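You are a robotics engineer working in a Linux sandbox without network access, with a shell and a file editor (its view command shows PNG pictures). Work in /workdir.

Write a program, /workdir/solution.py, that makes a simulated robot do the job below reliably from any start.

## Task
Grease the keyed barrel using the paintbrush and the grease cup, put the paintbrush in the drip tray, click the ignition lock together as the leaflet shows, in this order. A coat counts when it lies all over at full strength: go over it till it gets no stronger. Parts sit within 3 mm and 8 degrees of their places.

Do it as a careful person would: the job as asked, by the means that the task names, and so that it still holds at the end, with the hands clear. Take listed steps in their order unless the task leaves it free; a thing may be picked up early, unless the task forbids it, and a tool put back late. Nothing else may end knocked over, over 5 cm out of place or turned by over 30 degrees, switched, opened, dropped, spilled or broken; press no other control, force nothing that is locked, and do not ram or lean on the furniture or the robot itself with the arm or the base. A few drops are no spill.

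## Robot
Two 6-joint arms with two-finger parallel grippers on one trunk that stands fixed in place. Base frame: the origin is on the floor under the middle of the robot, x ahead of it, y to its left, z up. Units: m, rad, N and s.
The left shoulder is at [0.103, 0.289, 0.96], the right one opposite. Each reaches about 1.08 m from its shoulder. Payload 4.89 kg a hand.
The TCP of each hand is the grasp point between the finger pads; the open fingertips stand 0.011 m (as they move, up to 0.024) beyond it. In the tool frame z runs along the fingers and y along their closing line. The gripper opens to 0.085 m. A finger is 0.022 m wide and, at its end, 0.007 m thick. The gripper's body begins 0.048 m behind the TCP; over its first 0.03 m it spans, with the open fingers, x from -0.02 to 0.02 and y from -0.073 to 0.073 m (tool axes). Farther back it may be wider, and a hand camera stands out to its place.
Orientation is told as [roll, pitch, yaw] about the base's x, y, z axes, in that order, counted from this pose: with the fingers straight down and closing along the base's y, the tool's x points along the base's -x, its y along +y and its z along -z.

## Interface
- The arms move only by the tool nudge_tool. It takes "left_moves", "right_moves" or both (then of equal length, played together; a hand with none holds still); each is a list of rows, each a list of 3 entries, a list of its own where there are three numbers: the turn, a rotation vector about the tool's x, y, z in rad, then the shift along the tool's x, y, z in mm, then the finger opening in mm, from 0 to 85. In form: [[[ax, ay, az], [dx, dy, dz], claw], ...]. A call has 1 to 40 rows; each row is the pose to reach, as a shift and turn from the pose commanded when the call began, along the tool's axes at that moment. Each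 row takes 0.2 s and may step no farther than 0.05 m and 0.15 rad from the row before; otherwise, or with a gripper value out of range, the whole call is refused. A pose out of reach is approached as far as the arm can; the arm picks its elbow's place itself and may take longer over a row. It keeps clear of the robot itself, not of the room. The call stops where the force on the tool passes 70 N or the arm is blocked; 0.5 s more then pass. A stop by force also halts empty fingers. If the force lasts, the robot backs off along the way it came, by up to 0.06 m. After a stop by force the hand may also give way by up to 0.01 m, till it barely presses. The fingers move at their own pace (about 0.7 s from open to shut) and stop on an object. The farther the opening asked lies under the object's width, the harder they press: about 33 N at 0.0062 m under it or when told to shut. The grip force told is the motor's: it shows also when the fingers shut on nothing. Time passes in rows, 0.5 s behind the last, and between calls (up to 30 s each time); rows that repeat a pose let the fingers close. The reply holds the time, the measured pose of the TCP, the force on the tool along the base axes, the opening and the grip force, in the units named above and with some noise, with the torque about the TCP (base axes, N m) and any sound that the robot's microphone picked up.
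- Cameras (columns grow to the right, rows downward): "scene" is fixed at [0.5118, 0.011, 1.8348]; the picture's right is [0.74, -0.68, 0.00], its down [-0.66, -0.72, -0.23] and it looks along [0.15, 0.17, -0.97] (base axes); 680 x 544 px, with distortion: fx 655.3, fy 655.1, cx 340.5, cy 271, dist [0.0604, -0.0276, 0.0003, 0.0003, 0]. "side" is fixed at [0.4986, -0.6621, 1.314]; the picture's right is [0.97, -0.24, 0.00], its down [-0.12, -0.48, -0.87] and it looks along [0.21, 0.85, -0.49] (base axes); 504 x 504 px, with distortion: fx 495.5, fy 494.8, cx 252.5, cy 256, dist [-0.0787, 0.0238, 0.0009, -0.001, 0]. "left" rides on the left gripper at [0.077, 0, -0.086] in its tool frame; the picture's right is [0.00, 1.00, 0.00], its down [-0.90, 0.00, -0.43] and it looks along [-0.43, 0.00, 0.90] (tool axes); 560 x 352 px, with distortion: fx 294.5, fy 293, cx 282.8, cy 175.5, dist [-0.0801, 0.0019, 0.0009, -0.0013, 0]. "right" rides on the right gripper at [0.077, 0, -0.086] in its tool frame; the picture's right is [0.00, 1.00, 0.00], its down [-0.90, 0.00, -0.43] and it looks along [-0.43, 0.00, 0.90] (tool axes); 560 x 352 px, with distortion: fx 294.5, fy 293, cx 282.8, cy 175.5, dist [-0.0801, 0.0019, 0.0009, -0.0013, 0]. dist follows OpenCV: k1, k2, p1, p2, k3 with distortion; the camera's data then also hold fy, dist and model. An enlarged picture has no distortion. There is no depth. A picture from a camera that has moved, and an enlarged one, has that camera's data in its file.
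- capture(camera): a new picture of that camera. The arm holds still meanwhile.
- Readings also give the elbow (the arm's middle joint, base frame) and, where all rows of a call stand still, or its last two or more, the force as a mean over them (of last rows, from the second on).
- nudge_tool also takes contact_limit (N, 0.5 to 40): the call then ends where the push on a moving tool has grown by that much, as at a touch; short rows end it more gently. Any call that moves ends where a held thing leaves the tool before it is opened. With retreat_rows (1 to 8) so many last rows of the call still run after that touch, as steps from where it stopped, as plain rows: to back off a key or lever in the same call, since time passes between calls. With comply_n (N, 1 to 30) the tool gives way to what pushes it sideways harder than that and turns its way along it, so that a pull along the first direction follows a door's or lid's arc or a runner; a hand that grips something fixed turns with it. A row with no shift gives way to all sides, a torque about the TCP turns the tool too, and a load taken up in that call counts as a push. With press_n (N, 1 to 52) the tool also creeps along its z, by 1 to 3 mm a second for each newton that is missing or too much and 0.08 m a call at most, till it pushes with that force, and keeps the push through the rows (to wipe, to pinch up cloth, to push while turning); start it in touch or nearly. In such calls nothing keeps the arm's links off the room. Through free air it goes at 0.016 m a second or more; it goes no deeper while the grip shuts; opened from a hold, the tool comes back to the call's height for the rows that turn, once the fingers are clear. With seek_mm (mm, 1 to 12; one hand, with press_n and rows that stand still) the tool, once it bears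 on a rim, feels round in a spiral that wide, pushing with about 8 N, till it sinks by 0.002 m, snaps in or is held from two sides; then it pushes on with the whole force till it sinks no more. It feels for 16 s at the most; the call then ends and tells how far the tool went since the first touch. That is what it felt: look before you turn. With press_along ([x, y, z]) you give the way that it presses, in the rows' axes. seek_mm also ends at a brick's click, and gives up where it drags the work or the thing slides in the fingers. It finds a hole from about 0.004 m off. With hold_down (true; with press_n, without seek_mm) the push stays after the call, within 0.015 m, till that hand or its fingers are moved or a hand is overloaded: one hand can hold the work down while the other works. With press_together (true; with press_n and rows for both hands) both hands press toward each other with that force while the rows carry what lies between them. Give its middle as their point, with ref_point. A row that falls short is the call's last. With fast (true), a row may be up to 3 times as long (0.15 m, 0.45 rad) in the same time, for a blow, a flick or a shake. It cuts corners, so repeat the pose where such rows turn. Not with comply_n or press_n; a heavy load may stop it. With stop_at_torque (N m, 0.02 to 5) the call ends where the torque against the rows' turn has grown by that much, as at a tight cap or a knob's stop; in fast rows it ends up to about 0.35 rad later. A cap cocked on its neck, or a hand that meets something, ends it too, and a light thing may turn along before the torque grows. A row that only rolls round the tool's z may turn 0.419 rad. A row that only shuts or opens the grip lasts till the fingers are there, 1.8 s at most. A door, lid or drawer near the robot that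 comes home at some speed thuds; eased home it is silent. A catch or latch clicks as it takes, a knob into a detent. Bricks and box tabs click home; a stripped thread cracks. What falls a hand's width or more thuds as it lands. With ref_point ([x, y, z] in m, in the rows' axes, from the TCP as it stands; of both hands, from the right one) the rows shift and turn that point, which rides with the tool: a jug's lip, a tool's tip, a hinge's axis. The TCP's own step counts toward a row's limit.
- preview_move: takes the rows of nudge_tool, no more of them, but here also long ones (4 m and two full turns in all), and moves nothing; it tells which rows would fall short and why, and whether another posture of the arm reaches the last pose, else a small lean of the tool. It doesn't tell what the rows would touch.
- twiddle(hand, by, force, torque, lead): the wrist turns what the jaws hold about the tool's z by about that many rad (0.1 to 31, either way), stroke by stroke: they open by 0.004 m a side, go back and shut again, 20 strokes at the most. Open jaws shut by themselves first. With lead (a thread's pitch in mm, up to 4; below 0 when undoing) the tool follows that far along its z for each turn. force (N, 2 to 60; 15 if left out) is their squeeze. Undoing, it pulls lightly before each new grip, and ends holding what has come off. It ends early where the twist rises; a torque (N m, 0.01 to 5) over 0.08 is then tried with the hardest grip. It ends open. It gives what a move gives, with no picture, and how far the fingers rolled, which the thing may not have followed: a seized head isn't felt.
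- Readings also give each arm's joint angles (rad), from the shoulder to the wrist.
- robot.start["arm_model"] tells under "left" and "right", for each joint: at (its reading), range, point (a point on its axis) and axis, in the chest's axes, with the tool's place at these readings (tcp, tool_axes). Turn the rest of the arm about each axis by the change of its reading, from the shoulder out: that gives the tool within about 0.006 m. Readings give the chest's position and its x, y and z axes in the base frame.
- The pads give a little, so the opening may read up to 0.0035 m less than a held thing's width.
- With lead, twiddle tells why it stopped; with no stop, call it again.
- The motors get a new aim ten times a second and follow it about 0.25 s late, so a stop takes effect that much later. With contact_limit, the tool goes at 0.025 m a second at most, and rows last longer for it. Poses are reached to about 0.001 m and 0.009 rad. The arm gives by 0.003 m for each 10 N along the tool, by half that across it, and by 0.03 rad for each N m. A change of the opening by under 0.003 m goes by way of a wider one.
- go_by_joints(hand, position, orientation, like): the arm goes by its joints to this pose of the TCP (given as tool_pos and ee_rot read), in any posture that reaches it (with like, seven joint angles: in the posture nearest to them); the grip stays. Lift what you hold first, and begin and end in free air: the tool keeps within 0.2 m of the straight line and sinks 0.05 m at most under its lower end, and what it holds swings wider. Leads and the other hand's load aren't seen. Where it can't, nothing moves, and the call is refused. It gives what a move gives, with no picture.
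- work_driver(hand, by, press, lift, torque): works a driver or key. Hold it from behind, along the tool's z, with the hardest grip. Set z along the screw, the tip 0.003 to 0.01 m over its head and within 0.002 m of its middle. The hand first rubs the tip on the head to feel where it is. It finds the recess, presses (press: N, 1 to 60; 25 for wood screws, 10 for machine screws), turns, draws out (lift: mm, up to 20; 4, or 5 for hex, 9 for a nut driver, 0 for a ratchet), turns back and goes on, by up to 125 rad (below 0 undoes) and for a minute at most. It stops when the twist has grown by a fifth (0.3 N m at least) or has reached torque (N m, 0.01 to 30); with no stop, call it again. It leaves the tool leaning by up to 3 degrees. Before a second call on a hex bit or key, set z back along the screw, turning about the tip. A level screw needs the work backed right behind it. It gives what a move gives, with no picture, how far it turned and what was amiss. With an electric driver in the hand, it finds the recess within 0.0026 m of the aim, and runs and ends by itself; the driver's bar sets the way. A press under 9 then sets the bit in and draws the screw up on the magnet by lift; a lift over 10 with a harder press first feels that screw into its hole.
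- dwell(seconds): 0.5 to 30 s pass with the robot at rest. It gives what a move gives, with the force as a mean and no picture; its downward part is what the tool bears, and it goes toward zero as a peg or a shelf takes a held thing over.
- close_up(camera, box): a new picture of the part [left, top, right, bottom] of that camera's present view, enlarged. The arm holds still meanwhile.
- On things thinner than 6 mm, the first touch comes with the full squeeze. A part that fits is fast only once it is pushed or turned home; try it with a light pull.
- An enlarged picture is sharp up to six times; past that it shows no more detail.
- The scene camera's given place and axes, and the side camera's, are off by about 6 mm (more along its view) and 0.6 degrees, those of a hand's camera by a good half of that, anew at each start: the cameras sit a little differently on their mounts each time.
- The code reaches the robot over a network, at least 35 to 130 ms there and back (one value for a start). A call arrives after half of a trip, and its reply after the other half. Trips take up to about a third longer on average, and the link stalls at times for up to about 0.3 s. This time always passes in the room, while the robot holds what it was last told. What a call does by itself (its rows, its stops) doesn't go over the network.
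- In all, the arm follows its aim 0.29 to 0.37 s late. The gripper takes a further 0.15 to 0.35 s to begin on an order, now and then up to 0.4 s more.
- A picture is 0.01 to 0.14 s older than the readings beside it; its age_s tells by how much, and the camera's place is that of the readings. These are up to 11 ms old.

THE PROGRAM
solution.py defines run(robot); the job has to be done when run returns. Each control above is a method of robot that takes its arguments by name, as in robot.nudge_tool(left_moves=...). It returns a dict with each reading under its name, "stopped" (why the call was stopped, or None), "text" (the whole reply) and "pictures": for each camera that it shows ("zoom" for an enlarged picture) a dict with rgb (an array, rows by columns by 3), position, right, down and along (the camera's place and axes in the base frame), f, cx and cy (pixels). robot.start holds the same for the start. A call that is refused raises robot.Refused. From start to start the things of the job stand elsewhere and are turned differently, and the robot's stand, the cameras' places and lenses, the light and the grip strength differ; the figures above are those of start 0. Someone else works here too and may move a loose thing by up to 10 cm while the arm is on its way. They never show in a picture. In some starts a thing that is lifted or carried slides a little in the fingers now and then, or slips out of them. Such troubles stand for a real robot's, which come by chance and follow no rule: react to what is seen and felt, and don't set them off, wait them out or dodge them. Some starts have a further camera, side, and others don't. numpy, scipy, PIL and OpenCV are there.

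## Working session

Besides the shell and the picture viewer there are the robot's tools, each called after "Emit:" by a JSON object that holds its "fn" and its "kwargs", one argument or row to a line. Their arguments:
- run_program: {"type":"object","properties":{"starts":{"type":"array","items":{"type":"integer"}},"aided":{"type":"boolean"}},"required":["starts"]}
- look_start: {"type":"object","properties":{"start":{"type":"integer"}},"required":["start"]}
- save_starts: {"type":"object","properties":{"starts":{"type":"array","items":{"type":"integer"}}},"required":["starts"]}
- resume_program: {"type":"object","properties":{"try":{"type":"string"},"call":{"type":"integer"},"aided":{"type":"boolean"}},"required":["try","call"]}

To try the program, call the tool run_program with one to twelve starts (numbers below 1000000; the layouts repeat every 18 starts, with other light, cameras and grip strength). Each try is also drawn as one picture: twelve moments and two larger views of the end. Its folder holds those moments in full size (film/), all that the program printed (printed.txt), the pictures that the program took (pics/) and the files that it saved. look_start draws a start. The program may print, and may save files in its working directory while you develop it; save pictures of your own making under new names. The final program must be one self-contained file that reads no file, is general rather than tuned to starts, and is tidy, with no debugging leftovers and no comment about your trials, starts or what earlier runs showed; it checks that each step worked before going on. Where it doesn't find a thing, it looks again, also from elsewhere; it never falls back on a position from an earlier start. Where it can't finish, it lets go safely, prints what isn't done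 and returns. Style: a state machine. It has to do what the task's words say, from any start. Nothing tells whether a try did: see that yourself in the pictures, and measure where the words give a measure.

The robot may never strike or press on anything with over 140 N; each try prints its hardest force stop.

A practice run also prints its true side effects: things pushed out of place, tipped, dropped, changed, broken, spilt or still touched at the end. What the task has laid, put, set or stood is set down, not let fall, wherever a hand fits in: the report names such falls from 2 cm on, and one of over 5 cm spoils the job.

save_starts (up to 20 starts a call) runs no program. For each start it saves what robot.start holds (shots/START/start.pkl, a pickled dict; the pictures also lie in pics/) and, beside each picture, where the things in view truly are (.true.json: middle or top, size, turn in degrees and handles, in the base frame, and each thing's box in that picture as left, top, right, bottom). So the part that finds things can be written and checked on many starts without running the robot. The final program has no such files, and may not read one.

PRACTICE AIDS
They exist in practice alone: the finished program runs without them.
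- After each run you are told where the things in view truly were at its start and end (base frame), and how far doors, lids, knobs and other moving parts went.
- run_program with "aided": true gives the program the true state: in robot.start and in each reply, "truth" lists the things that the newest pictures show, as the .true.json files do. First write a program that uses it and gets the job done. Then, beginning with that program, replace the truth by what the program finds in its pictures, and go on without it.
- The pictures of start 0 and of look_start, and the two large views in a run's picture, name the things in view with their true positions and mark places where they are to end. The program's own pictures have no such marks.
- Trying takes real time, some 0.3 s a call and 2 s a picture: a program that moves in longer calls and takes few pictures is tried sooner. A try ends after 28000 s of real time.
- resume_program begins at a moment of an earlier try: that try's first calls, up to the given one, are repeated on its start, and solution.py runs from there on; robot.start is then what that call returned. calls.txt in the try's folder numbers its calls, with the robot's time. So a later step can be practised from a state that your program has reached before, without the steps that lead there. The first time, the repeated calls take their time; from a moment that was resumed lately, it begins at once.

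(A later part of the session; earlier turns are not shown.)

```bash
cd /workdir; ls; ls src tools tmp data; wc -l src/*
```

```text
data
pics
runs
shots
solution.py
src
start0
tmp
tools
data:
cal0.pkl
cal1.pkl
cal10.pkl
cal11.pkl
cal12.pkl
cal13.pkl
cal14.pkl
cal15.pkl
cal16.pkl
cal17.pkl
cal2.pkl
cal3.pkl
cal4.pkl
cal5.pkl
cal6.pkl
cal7.pkl
cal8.pkl
cal9.pkl
close0.pkl
close1.pkl
close10.pkl
close11.pkl
close12.pkl
close13.pkl
close14.pkl
close15.pkl
close16.pkl
close17.pkl
close2.pkl
close3.pkl
close4.pkl
close5.pkl
close6.pkl
close7.pkl
close8.pkl
close9.pkl
d0.pkl
d1.pkl
d10.pkl
d11.pkl
d12.pkl
d13.pkl
d14.pkl
d15.pkl
d16.pkl
d17.pkl
d2.pkl
d3.pkl
d4.pkl
d5.pkl
d6.pkl
d7.pkl
d8.pkl
d9.pkl
hand.pkl
mosaics.pkl
scan0.pkl
scan1.pkl
scan10.pkl
scan11.pkl
scan12.pkl
scan13.pkl
scan14.pkl
scan15.pkl
scan16.pkl
scan17.pkl
scan2.pkl
scan3.pkl
scan4.pkl
scan5.pkl
scan6.pkl
scan7.pkl
scan8.pkl
scan9.pkl
side16.pkl

src:
00_head.py
10_arm.py
20_shapes.py
30_models.py
40_vision.py
45_rig.py
50_bench.py
55_plan.py

tmp:
a.png
b.png
m.png
m2.png
o0
o1
p.py
prof
t1.py
t10.py
t11.py
t12.py
t13.py
t14.py
t15.py
t16.py
t2.py
t3.py
t4.py
t5.py
t6.py
t7.py
t8.py
t9.py

tools:
base.py
coat.py
collect.py
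dev.py
ds.py
e1.py
e2.py
e3.py
e4.py
e5.py
e6.py
e7.py
e8.py
lib.py
mont.py
rect.py
strip.py
   98 src/00_head.py
  170 src/10_arm.py
  132 src/20_shapes.py
  139 src/30_models.py
  233 src/40_vision.py
   60 src/45_rig.py
  117 src/50_bench.py
  155 src/55_plan.py
 1104 total
```

```bash
cd /workdir; cat src/00_head.py src/10_arm.py src/20_shapes.py
```

```text
"""Grease the keyed barrel, lay the brush in the drip tray, click the ignition lock together.

Lengths are in mm, angles in rad, and poses are 4 x 4 matrices in the base frame.
"""
import itertools
import math
from dataclasses import dataclass
from enum import Enum, auto
from functools import cached_property, lru_cache, reduce

import cv2
import numpy as np
from scipy.spatial.transform import Rotation

DEG = np.pi / 180
UP = np.array([0.0, 0.0, 1.0])


class Trouble(Exception):
    """A step did not work out."""


# ---------------------------------------------------------------- geometry

def unit(v):
    v = np.asarray(v, float)
    return v / np.sqrt((v * v).sum(axis=-1, keepdims=True) + 1e-24)


def norm(v):
    return math.hypot(*v)


def cross(a, b):
    return np.array([a[1] * b[2] - a[2] * b[1], a[2] * b[0] - a[0] * b[2], a[0] * b[1] - a[1] * b[0]])


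def wrap(angle):
    return (angle + np.pi) % (2 * np.pi) - np.pi


def turn(vector):
    return cv2.Rodrigues(np.asarray(vector, float))[0]


def turn_vector(R):
    return Rotation.from_matrix(R[:3, :3]).as_rotvec()


def spin(angle):
    return turn(UP * angle)


def swing(a, b):
    """The shortest rotation that takes direction a to direction b."""
    return turn(unit(cross(a, b)) * angle_between(a, b))


def angle_between(a, b):
    return math.atan2(norm(cross(a, b)), np.dot(a, b))


def level(angle):
    return np.array([math.cos(angle), math.sin(angle), 0.0])


def bearing(v):
    return math.atan2(v[1], v[0])


def frame(position=(0, 0, 0), R=np.eye(3)):
    T = np.eye(4)
    T[:3, :3], T[:3, 3] = R, position
    return T


def inverse(T):
    return frame(-T[:3, :3].T @ T[:3, 3], T[:3, :3].T)


def carry(T, points):
    return np.asarray(points, float) @ T[:3, :3].T + T[:3, 3]


def shifted(T, offset):
    return frame(T[:3, 3] + offset, T[:3, :3])


def nudged(T, step):
    """T turned about its own origin by step[3:] and shifted by step[:3]."""
    return frame(T[:3, 3] + step[:3], turn(step[3:]) @ T[:3, :3])


def difference(T, start):
    """The step that nudges start onto T."""
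    return np.r_[T[:3, 3] - start[:3, 3], turn_vector(T[:3, :3] @ start[:3, :3].T)]


# ---------------------------------------------------------------- arms

FINGERS_DOWN = np.diag([-1.0, 1.0, -1.0])
ROLL_RANGE = 166 * DEG
REACH_SPARE = 9.0
WIDE = 85.0


def tip_length(opening):
    """How far the fingertips stand beyond the TCP."""
    return np.interp(opening, [0, 15, 30, 50, 68, 85], [24.0, 24.1, 23.5, 20.9, 16.9, 10.9])


def hand_axes(yaw, lean=0.0, towards=0.0):
    """Fingers down at this yaw, then swung by lean so that they point towards a bearing."""
    return turn(level(towards - np.pi / 2) * lean) @ spin(yaw) @ FINGERS_DOWN


@dataclass
class Load:
    """What a hand holds, where it sits in the tool's frame, and the width that it is held by."""
    thing: "Thing"
    seat: np.ndarray
    width: float


class Arm:
    """One arm: its readings, its reach and its moves."""

    def __init__(self, rig, side):
        self.rig, self.side = rig, side
        model = rig.robot.start["arm_model"][side]
        joints = 1000 * np.array(model["point"])
        across = np.array(model["axis"][1])
        self.shoulder = joints[0] + 1000 * np.array(rig.readings["chest position"])
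        self.offset = float((joints[6] - joints[0]) @ across)
        flat = joints - np.outer(joints @ across, across)
        self.span = norm(flat[3] - flat[1]) + norm(flat[4] - flat[3])
        wrist = joints[5] + across * ((joints[6] - joints[5]) @ across)
        self.wrist_link = abs(float((joints[6] - joints[5]) @ model["axis"][5]))
        self.hand_length = float((1000 * np.array(model["tcp"]) - wrist) @ model["tool_axes"][2])
        self.outward = np.sign(self.shoulder[1])
        self.rest = frame(self.shoulder + (340, 140 * self.outward, 60), hand_axes(20 * DEG * self.outward))
        self.aim, self.jaw, self.load = self.pose, min(WIDE, self.opening), None

    def reading(self, name):
        return np.array(self.rig.readings[f"{self.side}_{name}"], float)

    @property
    def pose(self):
        axes = Rotation.from_euler("xyz", self.reading("ee_rot")).as_matrix() @ FINGERS_DOWN
        return frame(1000 * self.reading("tool_pos"), axes)

    @property
    def opening(self):
        return 1000 * float(self.reading("gripper_width"))

    @property
    def carried(self):
        return self.pose @ self.load.seat

    def wrist(self, T):
        """For a hand pose: the middle of the wrist, the link that leads to it, and the bearing of the arm."""
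        middle = T[:3, 3] - self.hand_length * T[:3, 2]
        out = middle - self.shoulder
        heading = bearing(out) - math.asin(max(-1.0, min(1.0, self.offset / norm(out[:2]))))
        return middle, unit(cross(T[:3, 2], level(heading + np.pi / 2))), heading

    def joints(self, T):
        """The middles of the three wrist joints."""
        middle, link, heading = self.wrist(T)
        second = middle - self.wrist_link * link
        return np.array([middle, second, second - self.offset * level(heading + np.pi / 2)])

    def spare(self, T):
        """How much reach is left at a hand pose."""
        stretch = norm(self.joints(T)[2] - self.shoulder)
        return min(self.span - stretch, stretch - 220)

    def roll(self, T):
        link = self.wrist(T)[1]
        return math.atan2(-T[:3, 1] @ link, -T[:3, 0] @ link)

    def reaches(self, T):
        return self.spare(T) > REACH_SPARE and abs(self.roll(T)) < ROLL_RANGE

    def heading(self, point):
        return self.wrist(frame(point, FINGERS_DOWN))[2]

    def room(self, T, other):
        """About how far this arm, at a hand pose, stays from the other arm as that stands."""
        def balls(arm, pose):
            joints = arm.joints(pose)
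            forearm = joints[2] + np.outer((90, 180), unit(arm.shoulder + 300 * UP - joints[2]))
            return np.vstack([carry(pose, [(0, 0, -5), (0, 0, -65), (80, 0, -100), (0, 0, -150)]), joints, forearm])

        radii = np.array([40, 72, 30, 48, 55, 55, 60, 60, 60])
        apart = np.linalg.norm(balls(self, T)[:, None] - balls(other, other.aim), axis=2)
        return float((apart - radii - radii[:, None]).min())

    def split(self, T):
        """Position, lean vector and a yaw that is unwrapped as the wrist can take it."""
        lean = swing(-UP, T[:3, 2])
        yaw, near = bearing(-(lean.T @ T[:3, 0])), self.wrist(T)[2] + self.roll(T)
        return np.r_[T[:3, 3], turn_vector(lean), near + wrap(yaw - near)]

    @staticmethod
    def join(v):
        return frame(v[:3], turn(v[3:6]) @ spin(v[6]) @ FINGERS_DOWN)

    def steps(self, way, step, swivel=0.14):
        """Poses, a step or a swivel apart, from the present aim through the poses of the way."""
        poses, last = [], self.split(self.aim)
        for goal in map(self.split, way):
            change = goal - last
            count = max(1, math.ceil(max(norm(change[:3]) / step, (norm(change[3:6]) + abs(change[6])) / swivel)))
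            poses += [self.join(last + change * k / count) for k in range(1, count + 1)]
            last = goal
        return poses

    def drawn_in(self, T):
        """The pose drawn towards the shoulder as far as the reach needs."""
        for _ in range(30):
            if self.spare(T) > REACH_SPARE / 2:
                break
            T = shifted(T, -4 * level(bearing(T[:3, 3] - self.shoulder)))
        return T

    def play(self, poses, **options):
        """Runs the poses as rows. Tells whether a touch ended them; any other hitch is a Trouble."""
        feeling = bool({"contact_limit", "press_n"} & set(options))
        for first in range(0, len(poses), 40):
            batch = poses[first:first + 40]
            local = [inverse(self.aim) @ T for T in batch]
            rows = [[turn_vector(T).tolist(), T[:3, 3].tolist(), float(self.jaw)] for T in local]
            stopped = self.rig.call("nudge_tool", **{self.side + "_moves": rows}, **options)["stopped"]
            error = difference(self.pose, batch[-1])
            arrived = not stopped and "press_n" not in options and norm(error[:3]) < 3 and norm(error[3:]) < 0.03
            self.aim = nudged(batch[-1], 0.25 * error) if arrived else self.pose
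            self.rig.check_loads()
            if not feeling and (stopped or norm(error[:3]) > 8):
                raise Trouble(f"the {self.side} arm did not arrive: {stopped or 'it fell short'}")
            if stopped:
                return True
        return False

    def move(self, *way, step=45.0, **options):
        return self.play(self.steps(way, step), **options)

    def feel(self, goal, limit, step=2.0):
        """Creeps towards the goal; tells whether it touched something on the way."""
        return self.move(goal, step=step, contact_limit=limit)

    def press(self, way, force, rows=4, **options):
        along = self.aim[:3, :3].T @ way
        self.play([self.aim] * rows, press_n=force, press_along=along.tolist(), **options)

    def settle(self, goal, within=0.5):
        """Small corrections till the measured pose is near the goal."""
        for _ in range(3):
            error = difference(goal, self.pose)
            if norm(error[:3]) < within:
                break
            self.move(nudged(self.aim, 0.8 * error))

    def set_jaw(self, opening):
        self.jaw = opening
        self.play([self.aim])


# ---------------------------------------------------------------- shapes

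def line_samples(a, b, pitch):
    """Points and tangents along a straight edge."""
    a, b = np.asarray(a, float), np.asarray(b, float)
    count = int(round(norm(b - a) / pitch))
    return np.hstack([a + np.outer(np.arange(count) + 0.5, b - a) / max(count, 1), np.tile(unit(b - a), (count, 1))])


def arc_samples(centre, radius, first, sweep, pitch):
    """Points and tangents along a level arc."""
    count = int(round(radius * sweep / pitch))
    angles = first + sweep * (np.arange(count) + 0.5) / max(count, 1)
    c, s = np.cos(angles), np.sin(angles)
    return np.c_[centre + radius * np.c_[c, s, 0 * c], -s, c, 0 * c]


@dataclass
class Round:
    """An upright cylinder, or a cone if it has another radius at its top."""
    radius: float
    low: float
    high: float
    top: float = None
    at: tuple = (0.0, 0.0)

    def radius_at(self, z):
        if self.top is None:
            return self.radius
        return self.radius + (self.top - self.radius) * np.clip((z - self.low) / (self.high - self.low), 0, 1)

    def bounds(self):
        r = max(self.radius, self.top or 0)
        return [self.at[0] - r, self.at[1] - r, self.low], [self.at[0] + r, self.at[1] + r, self.high]

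    def distance(self, p):
        across = np.sqrt((p[0] - self.at[0]) ** 2 + (p[1] - self.at[1]) ** 2) - self.radius_at(p[2])
        return np.maximum(across, np.maximum(self.low - p[2], p[2] - self.high))

    def edges(self, pitch):
        return np.vstack([arc_samples([*self.at, z], self.radius_at(z), 0, 2 * np.pi, pitch)
                          for z in {self.low, self.high}])

    def flanks(self, eye, pitch):
        """The two lines at which the wall turns away from the eye."""
        foot = np.array([*self.at, 0.0])
        half = np.arccos(self.radius / max(self.radius, norm((eye - foot)[:2])))
        ways = [level(bearing(eye - foot) + sign * half) for sign in (1, -1)]
        ends = [[foot + self.radius_at(z) * way + z * UP for z in (self.low, self.high)] for way in ways]
        return np.vstack([line_samples(a, b, pitch) for a, b in ends])


class Block:
    """A box between pairs of x, y and z; its corners are rounded about the given axis."""

    def __init__(self, x, y, z, rounded=0.5, axis=2):
        self.limits, self.rounded = np.transpose([x, y, z]).astype(float), rounded
        self.order = np.roll([0, 1, 2], 2 - axis)
        self.back = np.r_[np.argsort(self.order), np.argsort(self.order) + 3]
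        (x0, y0, self.low), (x1, y1, self.high) = self.limits[:, self.order] + np.outer([1, -1], [rounded, rounded, 0])
        self.corners = np.array([(x1, y1, 0), (x0, y1, 0), (x0, y0, 0), (x1, y0, 0)])

    def bounds(self):
        return self.limits

    def distance(self, p):
        low, high = self.limits.tolist()
        a, b, c = (np.maximum(low[k] - p[k], p[k] - high[k]) for k in self.order)
        corner = np.sqrt(np.maximum(a + self.rounded, 0) ** 2 + np.maximum(b + self.rounded, 0) ** 2)
        return np.maximum(np.where(corner > 0, corner - self.rounded, np.maximum(a, b)), c)

    def edges(self, pitch):
        samples = []
        for z, k in itertools.product({self.low, self.high}, range(4)):
            out, corner = self.rounded * level(k * np.pi / 2), self.corners[k] + z * UP
            samples += [line_samples(self.corners[k - 1] + z * UP + out, corner + out, pitch),
                        arc_samples(corner, self.rounded, k * np.pi / 2, np.pi / 2, pitch)]
        return np.vstack(samples)[:, self.back]

    def flanks(self, eye, pitch):
        """The two corners at which the wall turns away from the eye."""
        sight, samples = bearing(eye[self.order] - self.corners.mean(axis=0)), []
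        for side in (sight + np.pi / 2, sight - np.pi / 2):
            foot = self.corners[int(side // (np.pi / 2)) % 4] + self.rounded * level(side)
            samples.append(line_samples(foot + self.low * UP, foot + self.high * UP, pitch))
        return np.vstack(samples)[:, self.back]


class Shape:
    """A body made of solids less hollows, with marks drawn on it."""
    SIGHT = np.geomspace(1.0, 70.0, 22)[:, None, None]

    def __init__(self, solids, hollows=(), marks=(), pitch=1.3):
        self.solids, self.hollows, self.marks, self.pitch = solids, hollows, marks, pitch
        samples = np.vstack([piece.edges(pitch) for piece in (*solids, *hollows)])
        self.samples = np.vstack([samples[self.on_corner(samples)]] + [m.edges(pitch) for m in marks])
        corners = np.vstack([piece.bounds() for piece in solids])
        self.low, self.high = corners.min(axis=0), corners.max(axis=0)
        self.middle, self.radius = (self.low + self.high) / 2, norm(self.high - self.low) / 2

    @cached_property
    def body(self):
        """Points spread through the inside."""
        axes = (np.arange(a + 0.4, b, 1.5 * self.pitch) for a, b in zip(self.low, self.high))
        grid = np.stack(np.meshgrid(*axes), axis=-1).reshape(-1, 3)
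        return grid[self.distance(grid) < 0]

    def distance(self, points):
        """About how far the points lie outside the body."""
        p = np.ascontiguousarray(np.moveaxis(points, -1, 0), np.float32)
        outside = reduce(np.minimum, (piece.distance(p) for piece in self.solids))
        return reduce(np.maximum, (-piece.distance(p) for piece in self.hollows), outside)

    def on_corner(self, samples):
        first = unit(np.cross(samples[:, 3:], np.where(abs(samples[:, 5:]) > 0.5, level(0), UP)))
        second = np.cross(samples[:, 3:], first)
        angles = (np.arange(16) + 0.5)[:, None, None] * np.pi / 8
        around = samples[:, :3] + 0.3 * (np.cos(angles) * first + np.sin(angles) * second)
        return ~np.isin(np.sum(self.distance(around) < 0, axis=0), (0, 8, 16))

    def hides(self, points, eye):
        return self.distance(points + self.SIGHT * unit(eye - points)).min(axis=0) < -0.2

    def outline(self, eye):
        """Points and tangents of the edges that show from this place in the body's frame."""
        samples = np.vstack([self.samples] + [piece.flanks(eye, self.pitch) for piece in self.solids])
        sight = unit(eye - samples[:, :3])
        broadside = np.abs(np.sum(sight * samples[:, 3:], axis=1)) < 0.95
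        samples = samples[broadside & ~self.hides(samples[:, :3], eye)]
        return samples[:, :3], samples[:, 3:]
```

```bash
cd /workdir; cat src/30_models.py src/40_vision.py
```

```text
# ---------------------------------------------------------------- the things of the job

def screws(x, y, z, middle=(0, 0)):
    return [Round(3.6, z, z, at=(middle[0] + a * x, middle[1] + b * y)) for a in (1, -1) for b in (1, -1)]


# The fixtures, in the frame of the nest: its origin lies on the bench under the pocket.
SOCKET_AT = (-20.0, -88.7)
NEST = Shape([Block((-46.4, 46.5), (-52.5, 52.5), (0.6, 9.7), 2), Block((-27.2, 25.5), (-25.4, 25.4), (9.7, 18), 5)],
             [Round(16.9, 9.7, 18), Block((-27.2, 0), (-8, 8), (9.7, 18))],
             [Block((31, 40.3), (-31.5, 31.5), (10.3, 10.3))] + screws(39.5, 46, 10.4), pitch=2.0)
SOCKET = Shape([Block((-48, 8), (-116.2, -61.0), (0, 8), 2), Round(10.6, 8, 21, at=SOCKET_AT)],
               [Round(6.9, 8, 21, at=SOCKET_AT)], screws(21.5, 21.5, 8.3, SOCKET_AT))
BOARDS = Shape([Block((-80, 68), (70, 237), (0, 8), 2), Block((50, 300), (268, 430), (0, 8), 2),
                Block((-144.5, -105), (-150, 18), (0, 8), 2),
                Block((-137, -113), (-8.5, 0.5), (8, 28), 2), Block((-137, -113), (-134, -125), (8, 28), 2)],
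               [Block((-129.5, -120.5), (-135, 1), (21, 28))], screws(67.5, 77, 8.3, (-6, 154)) + screws(13.5, 77.5, 8.3, (-125, -66)), pitch=2.5)
FIXTURES = (NEST, SOCKET, BOARDS)
STATION = Shape(*([piece for shape in FIXTURES for piece in getattr(shape, kind)]
                  for kind in ("solids", "hollows", "marks")), pitch=3.0)

BRUSH_ON_REST = frame((-125, 53.6, 25), turn([90 * DEG, 0, 0]))

# What the hands keep clear of besides: the bench, the leaflet behind the work and the next station's kit.
TABLE = Shape([Block((-215, 400), (-900, 900), (-30, 0))], pitch=100)
BACKDROP = Shape([Block((0, 600), (-260, 250), (-100, 0))], pitch=100)
BACKDROP_AT = frame((165, 0, 0), turn([0, -58 * DEG, 0]))
NEXT_STATION = Shape([Block((75, 300), (295, 600), (0, 24)), Block((225, 400), (270, 600), (0, 85))], pitch=100)

# The loose things, each standing on the origin, turned as it is to end.
BASE = Shape([Round(16.2, 0.5, 24), Block((-27.3, -14), (-6.8, 6.8), (1.5, 11.6)),
              Block((-31, -27), (-4, 4), (4.5, 8.5))],
             [Round(11.5, 14, 23), Round(11.5, 23, 24, top=12.5)])
ROTOR = Shape([Round(9.8, 0, 1.9, top=11), Round(11, 1.9, 18)], [Round(6.5, 14, 17), Round(6.5, 17, 18, top=7.5)],
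              [Round(11, 5, 5)])
RING = Shape([Round(14, 0, 8)], [Round(11.5, 0, 7.2), Round(11.5, 7.2, 8, top=12.3)])
HOUSING = Shape([Round(19.6, 0, 16.8), Round(12.2, 16.8, 41.6), Block((-7, 7), (-32.3, 32.3), (11, 12.8), 3)],
                [Round(16.8, 0, 13), Round(7.1, 13, 40), Round(7.1, 40, 41.6, top=8.2),
                 Round(3.2, 11, 12.8, at=(0, 26)), Round(3.2, 11, 12.8, at=(0, -26))])
CAP = Shape([Round(15.1, 0, 11)], [Round(12.6, 0, 8), Round(8.1, 8, 9.8), Round(8.1, 9.8, 11, top=9.3)])
BARREL = Shape([Round(6.5, 2.5, 29.3), Round(7.5, 29.3, 32.8), Block((-2.2, 2.2), (-1.2, 1.2), (0, 2.5)),
                Block((-11.1, 11.1), (-2.9, 2.9), (36.5, 58.5), 5.5, axis=1)])
CUP = Shape([Round(42, 0, 52, top=44.3)], [Round(42, 38, 52, top=43.3)], pitch=2.5)
TRAY = Shape([Block((-29, 29), (-149, 149), (2, 14), 10)], [Block((-26, 26), (-146, 146), (4, 14), 8)], pitch=3.0)
BRUSH = Shape([Round(4.2, 0, 18), Round(4, 18, 48), Round(4.4, 48, 261, top=2.4)], pitch=2.0)


@lru_cache(maxsize=None)
def hand_shape(opening):
    """The gripper with its camera, in the tool's frame."""
    tip, solids = tip_length(opening), []
    for side, (width, inner, outer, back, front) in itertools.product((1, -1), (
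            (11, 0, 7, 37, 0), (7.5, 7, 14, 40, 6.5), (14, 1, 32, 56, 39), (14, 1, 42, 72, 56))):
        across = sorted(side * (opening / 2 + np.array([inner, outer])))
        solids.append(Block((-width, width), across, (tip - back, tip - front), 2, axis=1))
    solids += [Block((-20, 20), (-70, 70), (-95, -52), 12, axis=0), Round(38, -200, -100),
               Block((-55, -31), (-18, 18), (-122, -82)), Block((62, 98), (-16, 16), (-126, -82), 12, axis=1)]
    return Shape(solids, pitch=3.5)


UPRIGHT, LYING, INVERTED = 0.0, 90 * DEG, 180 * DEG


@dataclass(eq=False)
class Grip:
    """A way to hold a thing: across a width, between two heights, at one of these yaws."""
    width: float
    low: float
    high: float
    yaws: np.ndarray
    cost: float = 0.0


@dataclass(eq=False)
class Thing:
    """A loose thing: how it looks and is held, and where it is believed to be."""
    name: str
    shape: Shape
    colour: tuple               # its tint against that of the bench
    spread: tuple
    period: float = 0.0         # the yaw after which it looks the same; 0 if it is round
    step: float = 30 * DEG      # how far apart the turns are that a search tries
    usual: tuple = (UPRIGHT,)   # the tilts at which it mostly rests
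    rare: tuple = ()
    warm_at: float = None       # a height at which it is redder than as far from its other end
    grips: tuple = ()
    seat: float = None          # the height of its foot in the finished lock
    snaps: bool = False
    pose: np.ndarray = None

    @property
    def middle(self):
        return carry(self.pose, self.shape.middle)

    def attitudes(self, tilts, roll):
        """The turns that it may have at these tilts; off the vertical, a roll apart about its axis."""
        for tilt in tilts:
            headings = np.arange(0, 359 * DEG, self.step / max(np.sin(tilt), 1e-3))
            yaws = np.arange(0, max(self.period - DEG, DEG), self.step if len(headings) == 1 else roll)
            for heading, yaw in itertools.product(headings, yaws):
                yield turn(level(heading) * tilt) @ spin(heading + yaw)

    def placed(self, middle, attitude):
        return frame(middle - attitude @ self.shape.middle, attitude)


ANY_YAW = np.arange(0, 360, 15) * DEG
FACETS = np.arange(11.25, 360, 22.5) * DEG
KEY_FLATS = Grip(6.4, 38, 58, np.array([0, 180]) * DEG)
KEY_EDGES = Grip(22.6, 42, 53, np.array([90, 270]) * DEG, cost=1.0)
HANDLE = Grip(8.0, 75, 110, ANY_YAW)


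def lock_parts():
    """The parts in the order of the leaflet."""
    return [
        Thing("switch base", BASE, (-1.15, 0.1, 0.13), (0.5, 0.09, 0.12), 360 * DEG, 24 * DEG,
              rare=(LYING, INVERTED), grips=(Grip(32.4, 1, 24, FACETS),), seat=10),
        Thing("contact rotor", ROTOR, (0.2, 0.13, 0.06), (0.4, 0.06, 0.06), usual=(UPRIGHT, LYING),
              rare=(INVERTED,), warm_at=3.5, grips=(Grip(22, 2, 18, ANY_YAW),), seat=24),
        Thing("detent ring", RING, (-0.3, 0.3, -0.65), (0.5, 0.17, 0.45),
              rare=(LYING, INVERTED), grips=(Grip(28, 0, 8, ANY_YAW),), seat=34),
        Thing("ignition housing", HOUSING, (-0.3, 0.06, 0.12), (0.9, 0.05, 0.06), 180 * DEG, 20 * DEG,
              rare=(LYING, INVERTED), grips=(Grip(24.4, 17, 41.5, FACETS), Grip(39.2, 0, 16.5, FACETS, cost=1.5)),
              seat=29, snaps=True),
        Thing("face cap", CAP, (-0.1, 0.12, 0.06), (0.8, 0.06, 0.06),
              rare=(LYING, INVERTED), grips=(Grip(30.2, 0, 11, ANY_YAW),), seat=63, snaps=True),
        Thing("keyed barrel", BARREL, (-0.85, 0.07, 0.1), (0.5, 0.08, 0.1), 180 * DEG, 20 * DEG,
              usual=(UPRIGHT, LYING), grips=(KEY_FLATS, KEY_EDGES), seat=39, snaps=True)]


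def grease_kit():
    """The cup, the tray and the brush."""
    return [Thing("grease cup", CUP, (-0.75, 0.22, -0.65), (0.6, 0.25, 0.5)),
            Thing("drip tray", TRAY, (-0.05, 0.09, 0.1), (0.6, 0.06, 0.07), 180 * DEG, 3 * DEG),
            Thing("paintbrush", BRUSH, (-0.1, 0.33, -1.1), (0.5, 0.2, 0.7), step=3 * DEG, usual=(LYING,),
                  warm_at=226, grips=(HANDLE,))]


# ---------------------------------------------------------------- pictures

def camera_pose(picture):
    return frame(1000 * np.array(picture["position"]),
                 np.transpose([picture["right"], picture["down"], picture["along"]]))


def sample(image, pixels):
    flat = np.asarray(pixels, np.float32).reshape(len(pixels), -1, 2)
    values = cv2.remap(image, flat, None, cv2.INTER_LINEAR, borderMode=cv2.BORDER_REPLICATE)
    return values.reshape(*pixels.shape[:-1], -1)


def tint(rgb):
    """Brightness, redness and blueness on a log scale."""
    tone = np.log(rgb + 8)
    return np.stack([tone.mean(axis=-1), tone[..., 0] - tone[..., 1], tone[..., 2] - tone[..., 1]], axis=-1)


class View:
    """An undistorted picture and the pose of its camera."""

    def __init__(self, picture, pose, distance):
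        self.pose, self.f, self.distance = pose, picture["f"], distance
        self.centre = np.array([picture["cx"], picture["cy"]])
        self.rgb = np.asarray(picture["rgb"], np.float32)
        self.size = np.array(self.rgb.shape[1::-1])
        self.tone = cv2.GaussianBlur(np.log(self.rgb + 25), (0, 0), 0.9)
        self.grains = {}

    @property
    def eye(self):
        return self.pose[:3, 3]

    def grain(self, shrink):
        """The direction of the edges, as a vector at twice its angle that saturates with contrast."""
        if shrink not in self.grains:
            tone = cv2.resize(self.tone, None, fx=shrink, fy=shrink, interpolation=cv2.INTER_AREA)
            gx, gy = (cv2.Sobel(tone, -1, dx, 1 - dx, scale=1 / 8) for dx in (1, 0))
            xx, yy, xy = (np.sum(a * b, axis=2) for a, b in ((gx, gx), (gy, gy), (gx, gy)))
            grain = np.dstack([xx - yy, 2 * xy]) / (xx + yy + 0.04 ** 2)[..., None]
            self.grains[shrink] = cv2.GaussianBlur(grain, (0, 0), 0.8)
        return self.grains[shrink]

    def on_level(self, pixels, height):
        """Where the rays through these pixels meet a level plane."""
        flat = (np.asarray(pixels, float) - self.centre) / self.f
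        rays = np.concatenate([flat, np.ones_like(flat[..., :1])], axis=-1) @ self.pose[:3, :3].T
        return self.eye + rays * (height - self.eye[2]) / rays[..., 2:]

    def project(self, points):
        local = carry(inverse(self.pose), points)
        return self.centre + self.f * local[..., :2] / np.maximum(local[..., 2:], 1.0)

    def shows(self, points, margin=3):
        pixels = self.project(points)
        return np.all((pixels > margin) & (pixels < self.size - margin), axis=-1)

    def colours(self, points):
        return sample(self.rgb, self.project(points))

    def edges(self, shape, pose, screens=()):
        """The shape's edge points in this picture, and the ways across the edges."""
        points, tangents = shape.outline(carry(inverse(pose), self.eye))
        points, tangents = carry(pose, points), tangents @ pose[:3, :3].T
        seen = self.shows(points)
        for screen, place in screens:
            seen &= ~screen.hides(carry(inverse(place), points), carry(inverse(place), self.eye))
        return points[seen], unit(np.cross(tangents, points - self.eye))[seen]

    def strokes(self, shape, pose, screens=()):
        """The pixels of the shape's edges and the grain that is expected at them."""
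        points, across = self.edges(shape, pose, screens)
        pixels = self.project(points)
        normal = unit(self.project(points + 0.1 * across) - pixels)
        return pixels, np.c_[2 * normal[:, 0] ** 2 - 1, 2 * normal.prod(axis=1)]

    def shrink_for(self, shape, coarse=1.0):
        return min(1.0, 2 * self.distance / self.f / shape.pitch / coarse)

    def support(self, shape, pose, screens=()):
        """For each edge point, from -1 to 1, how well the picture bears it out."""
        pixels, expected = self.strokes(shape, pose, screens)
        if len(pixels) < 10:
            return np.zeros(10)
        shrink = self.shrink_for(shape)
        return np.sum(sample(self.grain(shrink), (pixels + 0.5) * shrink - 0.5) * expected, axis=1)

    def search(self, shape, pose, radius, coarse=1.0, likeness=None, screens=()):
        """The pose slid level, by up to the radius, to where it suits the picture best; and its score.

        The score tells how well the edges agree and, given a map of that, how like the colour is.
        """
        pixels, expected = self.strokes(shape, pose, screens)
        if len(pixels) < 10:
            return pose, 0.0
        shrink, middle = self.shrink_for(shape, coarse), carry(pose, shape.middle)
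        room = int(radius * shrink * self.f / norm(middle - self.eye))

        def overlap(image, scale, places, values):
            cells = np.round((places + 0.5) * shrink - 0.5).astype(int)
            low, size = cells.min(axis=0), np.ptp(cells, axis=0) + 1
            template = np.zeros((size[1], size[0], *image.shape[2:]), np.float32)
            np.add.at(template, tuple((cells - low).T[::-1]), values)
            window = cv2.warpAffine(image, np.c_[scale * np.eye(2), room - low], tuple(map(int, size + 2 * room)))
            return cv2.matchTemplate(window, template, cv2.TM_CCORR) / len(places)

        scores = overlap(self.grain(shrink), 1.0, pixels, expected)
        if likeness is not None:
            scores *= overlap(likeness, shrink, self.project(carry(pose, shape.body)), 1.0)
        _, best, _, cell = cv2.minMaxLoc(scores)
        moved = self.on_level(self.project(middle) + (np.array(cell) - room) / shrink, middle[2])
        return shifted(pose, moved - middle), best

    def match(self, shape, pose, reach, screens=()):
        """For each edge point: the way across, how far off a picture edge lies, and its weight."""
        points, across = self.edges(shape, pose, screens)
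        if len(points) == 0:
            return points, across, np.zeros(0), np.zeros(0)
        pixel = norm(points[0] - self.eye) / self.f
        step = max(0.5 * pixel, reach / 24)
        offsets = step * np.arange(-int(reach / step) - 2, int(reach / step) + 3)
        lines = points[:, None] + offsets[:, None] * across[:, None]
        along = unit(np.cross(across, points - self.eye))[:, None] * max(pixel, 0.3)
        tone = sum(sample(self.tone, self.project(lines + k * along)) for k in (-1, 0, 1)) / 3
        slope = np.linalg.norm(tone[:, 2:] - tone[:, :-2], axis=2) * max(pixel, step) / (2 * step)
        left, middle, right = slope[:, :-2], slope[:, 1:-1], slope[:, 2:]
        strength = np.where((middle >= left) & (middle > right), middle / (middle + 0.06), 0)
        best = np.argmax(strength * np.exp(-1.5 * (offsets[2:-2] / reach) ** 2), axis=1)
        a, b, c, weight = (v[np.arange(len(best)), best] for v in (left, middle, right, strength))
        found = offsets[2:-2][best] + 0.5 * step * (c - a) / np.maximum(2 * b - a - c, 1e-6)
        return points, across, np.where(weight > 0, found, 0), weight ** 2


def overhead(views, low, high, height, scale):
    """One view straight down, between two corners of a level, from views that share their eye."""
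    eye = views[0].eye
    xs, ys = np.arange(low[0], high[0], 1 / scale), np.arange(high[1], low[1], -1 / scale)
    ground = np.dstack([*np.meshgrid(xs, ys), np.full((len(ys), len(xs)), height)])
    total, weight = 0.0, 1e-6
    for view in views:
        pixels = view.project(ground)
        inside = np.minimum(pixels, view.size - 1 - pixels).min(axis=2, keepdims=True)
        share = np.clip(inside, 1e-2, 40) ** 2 * view.f ** 4
        total, weight = total + share * sample(view.rgb, pixels), weight + share
    picture = dict(rgb=total / weight, f=scale * (eye[2] - height),
                   cx=scale * (eye[0] - xs[0]), cy=scale * (ys[0] - eye[1]))
    return View(picture, frame(eye, np.diag([1.0, -1.0, -1.0])), eye[2] - height)


def solve(jacobian, offsets, weights, scale, prior, pull):
    """A robust least-squares step that is drawn towards pull with the prior's stiffness."""
    errors = np.zeros(len(offsets))
    for _ in range(5):
        w = weights / (1 + (errors / scale) ** 2) / max(scale, 0.3) ** 2 / 8
        step = np.linalg.solve(jacobian.T @ (w[:, None] * jacobian) + prior,
                               jacobian.T @ (w * offsets) + prior @ pull)
        errors = offsets - jacobian @ step
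    return step


def agreement(offsets, weights, reach):
    return float(np.mean(np.sqrt(weights) * np.exp(-(offsets / (0.6 * reach)) ** 2)))


def stiffness(shift, tilt, yaw, height=None):
    """The prior of a pose that is known to within these spreads."""
    return np.diag(np.array([shift, shift, height or shift, tilt, tilt, yaw], float) ** -2.0)


def fit(shape, guess, views, prior, reaches=(4, 3, 2, 1.3, 0.8, 0.6), screens=()):
    """Moves the shape onto the edges in the pictures; returns its pose and how well it agrees."""
    pose = guess
    for reach in reaches:
        found = [view.match(shape, pose, reach, screens) for view in views]
        points, across, offsets, weights = (np.concatenate(column) for column in zip(*found))
        if len(points) < 10:
            return guess, 0.0
        jacobian = np.hstack([across, np.cross(points - pose[:3, 3], across)])
        step = solve(jacobian, offsets, weights, 0.35 * reach, prior, difference(guess, pose))
        pose = nudged(pose, step)
    return pose, agreement(offsets - jacobian @ step, weights, reach)


class Sighting:
    """A pose with the mean and the net sum of the support that some views give it."""

    def __init__(self, shape, pose, views, screens=()):
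        support = np.concatenate([view.support(shape, pose, screens) for view in views])
        self.pose, self.score, self.evidence = pose, support.mean(), np.sum(support - 0.25)


def recognise(shape, guesses, views, radius, prior, screens=(), keep=3):
    """The best sighting of a shape that lies within the radius of one of the guessed poses."""
    tried = []
    for guess in guesses:
        middle, normal, pull, total = carry(guess, shape.middle), 0.003 * np.eye(3), np.zeros(3), 0.0
        for view in views:
            slid, value = view.search(shape, guess, radius, coarse=1.5)
            shift = slid[:3, 3] - guess[:3, 3]
            ray = unit(middle + shift - view.eye)
            across = np.eye(3) - np.outer(ray, ray)
            normal, pull, total = normal + across, pull + across @ shift, total + value
        tried.append((total, shifted(guess, np.linalg.solve(normal, pull))))
    tried.sort(key=lambda entry: -entry[0])
    poses = [fit(shape, pose, views, prior, screens=screens)[0] for _, pose in tried[:keep]]
    return max((Sighting(shape, pose, views, screens) for pose in poses), key=lambda seen: seen.evidence)


def calibrate(views, told, guess):
    """A hand camera's true mount and the nest's pose, from views of it at several hand poses."""
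    hands = [view.pose @ inverse(told) for view in views]
    seen = [fit(NEST, view.search(NEST, guess, 20)[0], [view], stiffness(5, 0.005, 0.03))[0] for view in views]
    prior = np.diag(np.r_[np.diag(stiffness(3.5, 0.006, 0.006)), np.diag(stiffness(20, 0.0003, 0.1))])
    mount, nest = told, guess
    for reach in (2.0, 2.0, 1.3, 1.0, 0.8, 0.6, 0.6):
        found = []
        for view, hand, pose in zip(views, hands, seen):
            points, across, offsets, weights = view.match(NEST, pose, reach)
            expected = carry(view.pose @ inverse(hand @ mount) @ nest @ inverse(pose), points)
            of_mount = np.hstack([across @ hand[:3, :3], np.cross(points - view.eye, across) @ hand[:3, :3]])
            of_nest = np.hstack([across, np.cross(points - pose[:3, 3], across)])
            offsets = offsets + np.sum((points - expected) * across, axis=1)
            found.append((np.hstack([-of_mount, of_nest]), offsets, weights))
        jacobian, offsets, weights = (np.concatenate(column) for column in zip(*found))
        step = solve(jacobian, offsets, weights, 0.35 * reach, prior,
                     np.r_[difference(told, mount), difference(guess, nest)])
        mount, nest = nudged(mount, step[:6]), nudged(nest, step[6:])
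        if reach < 2:
            seen = [view.pose @ inverse(hand @ mount) @ nest for view, hand in zip(views, hands)]
    return mount, nest, agreement(offsets - jacobian @ step, weights, reach)
```

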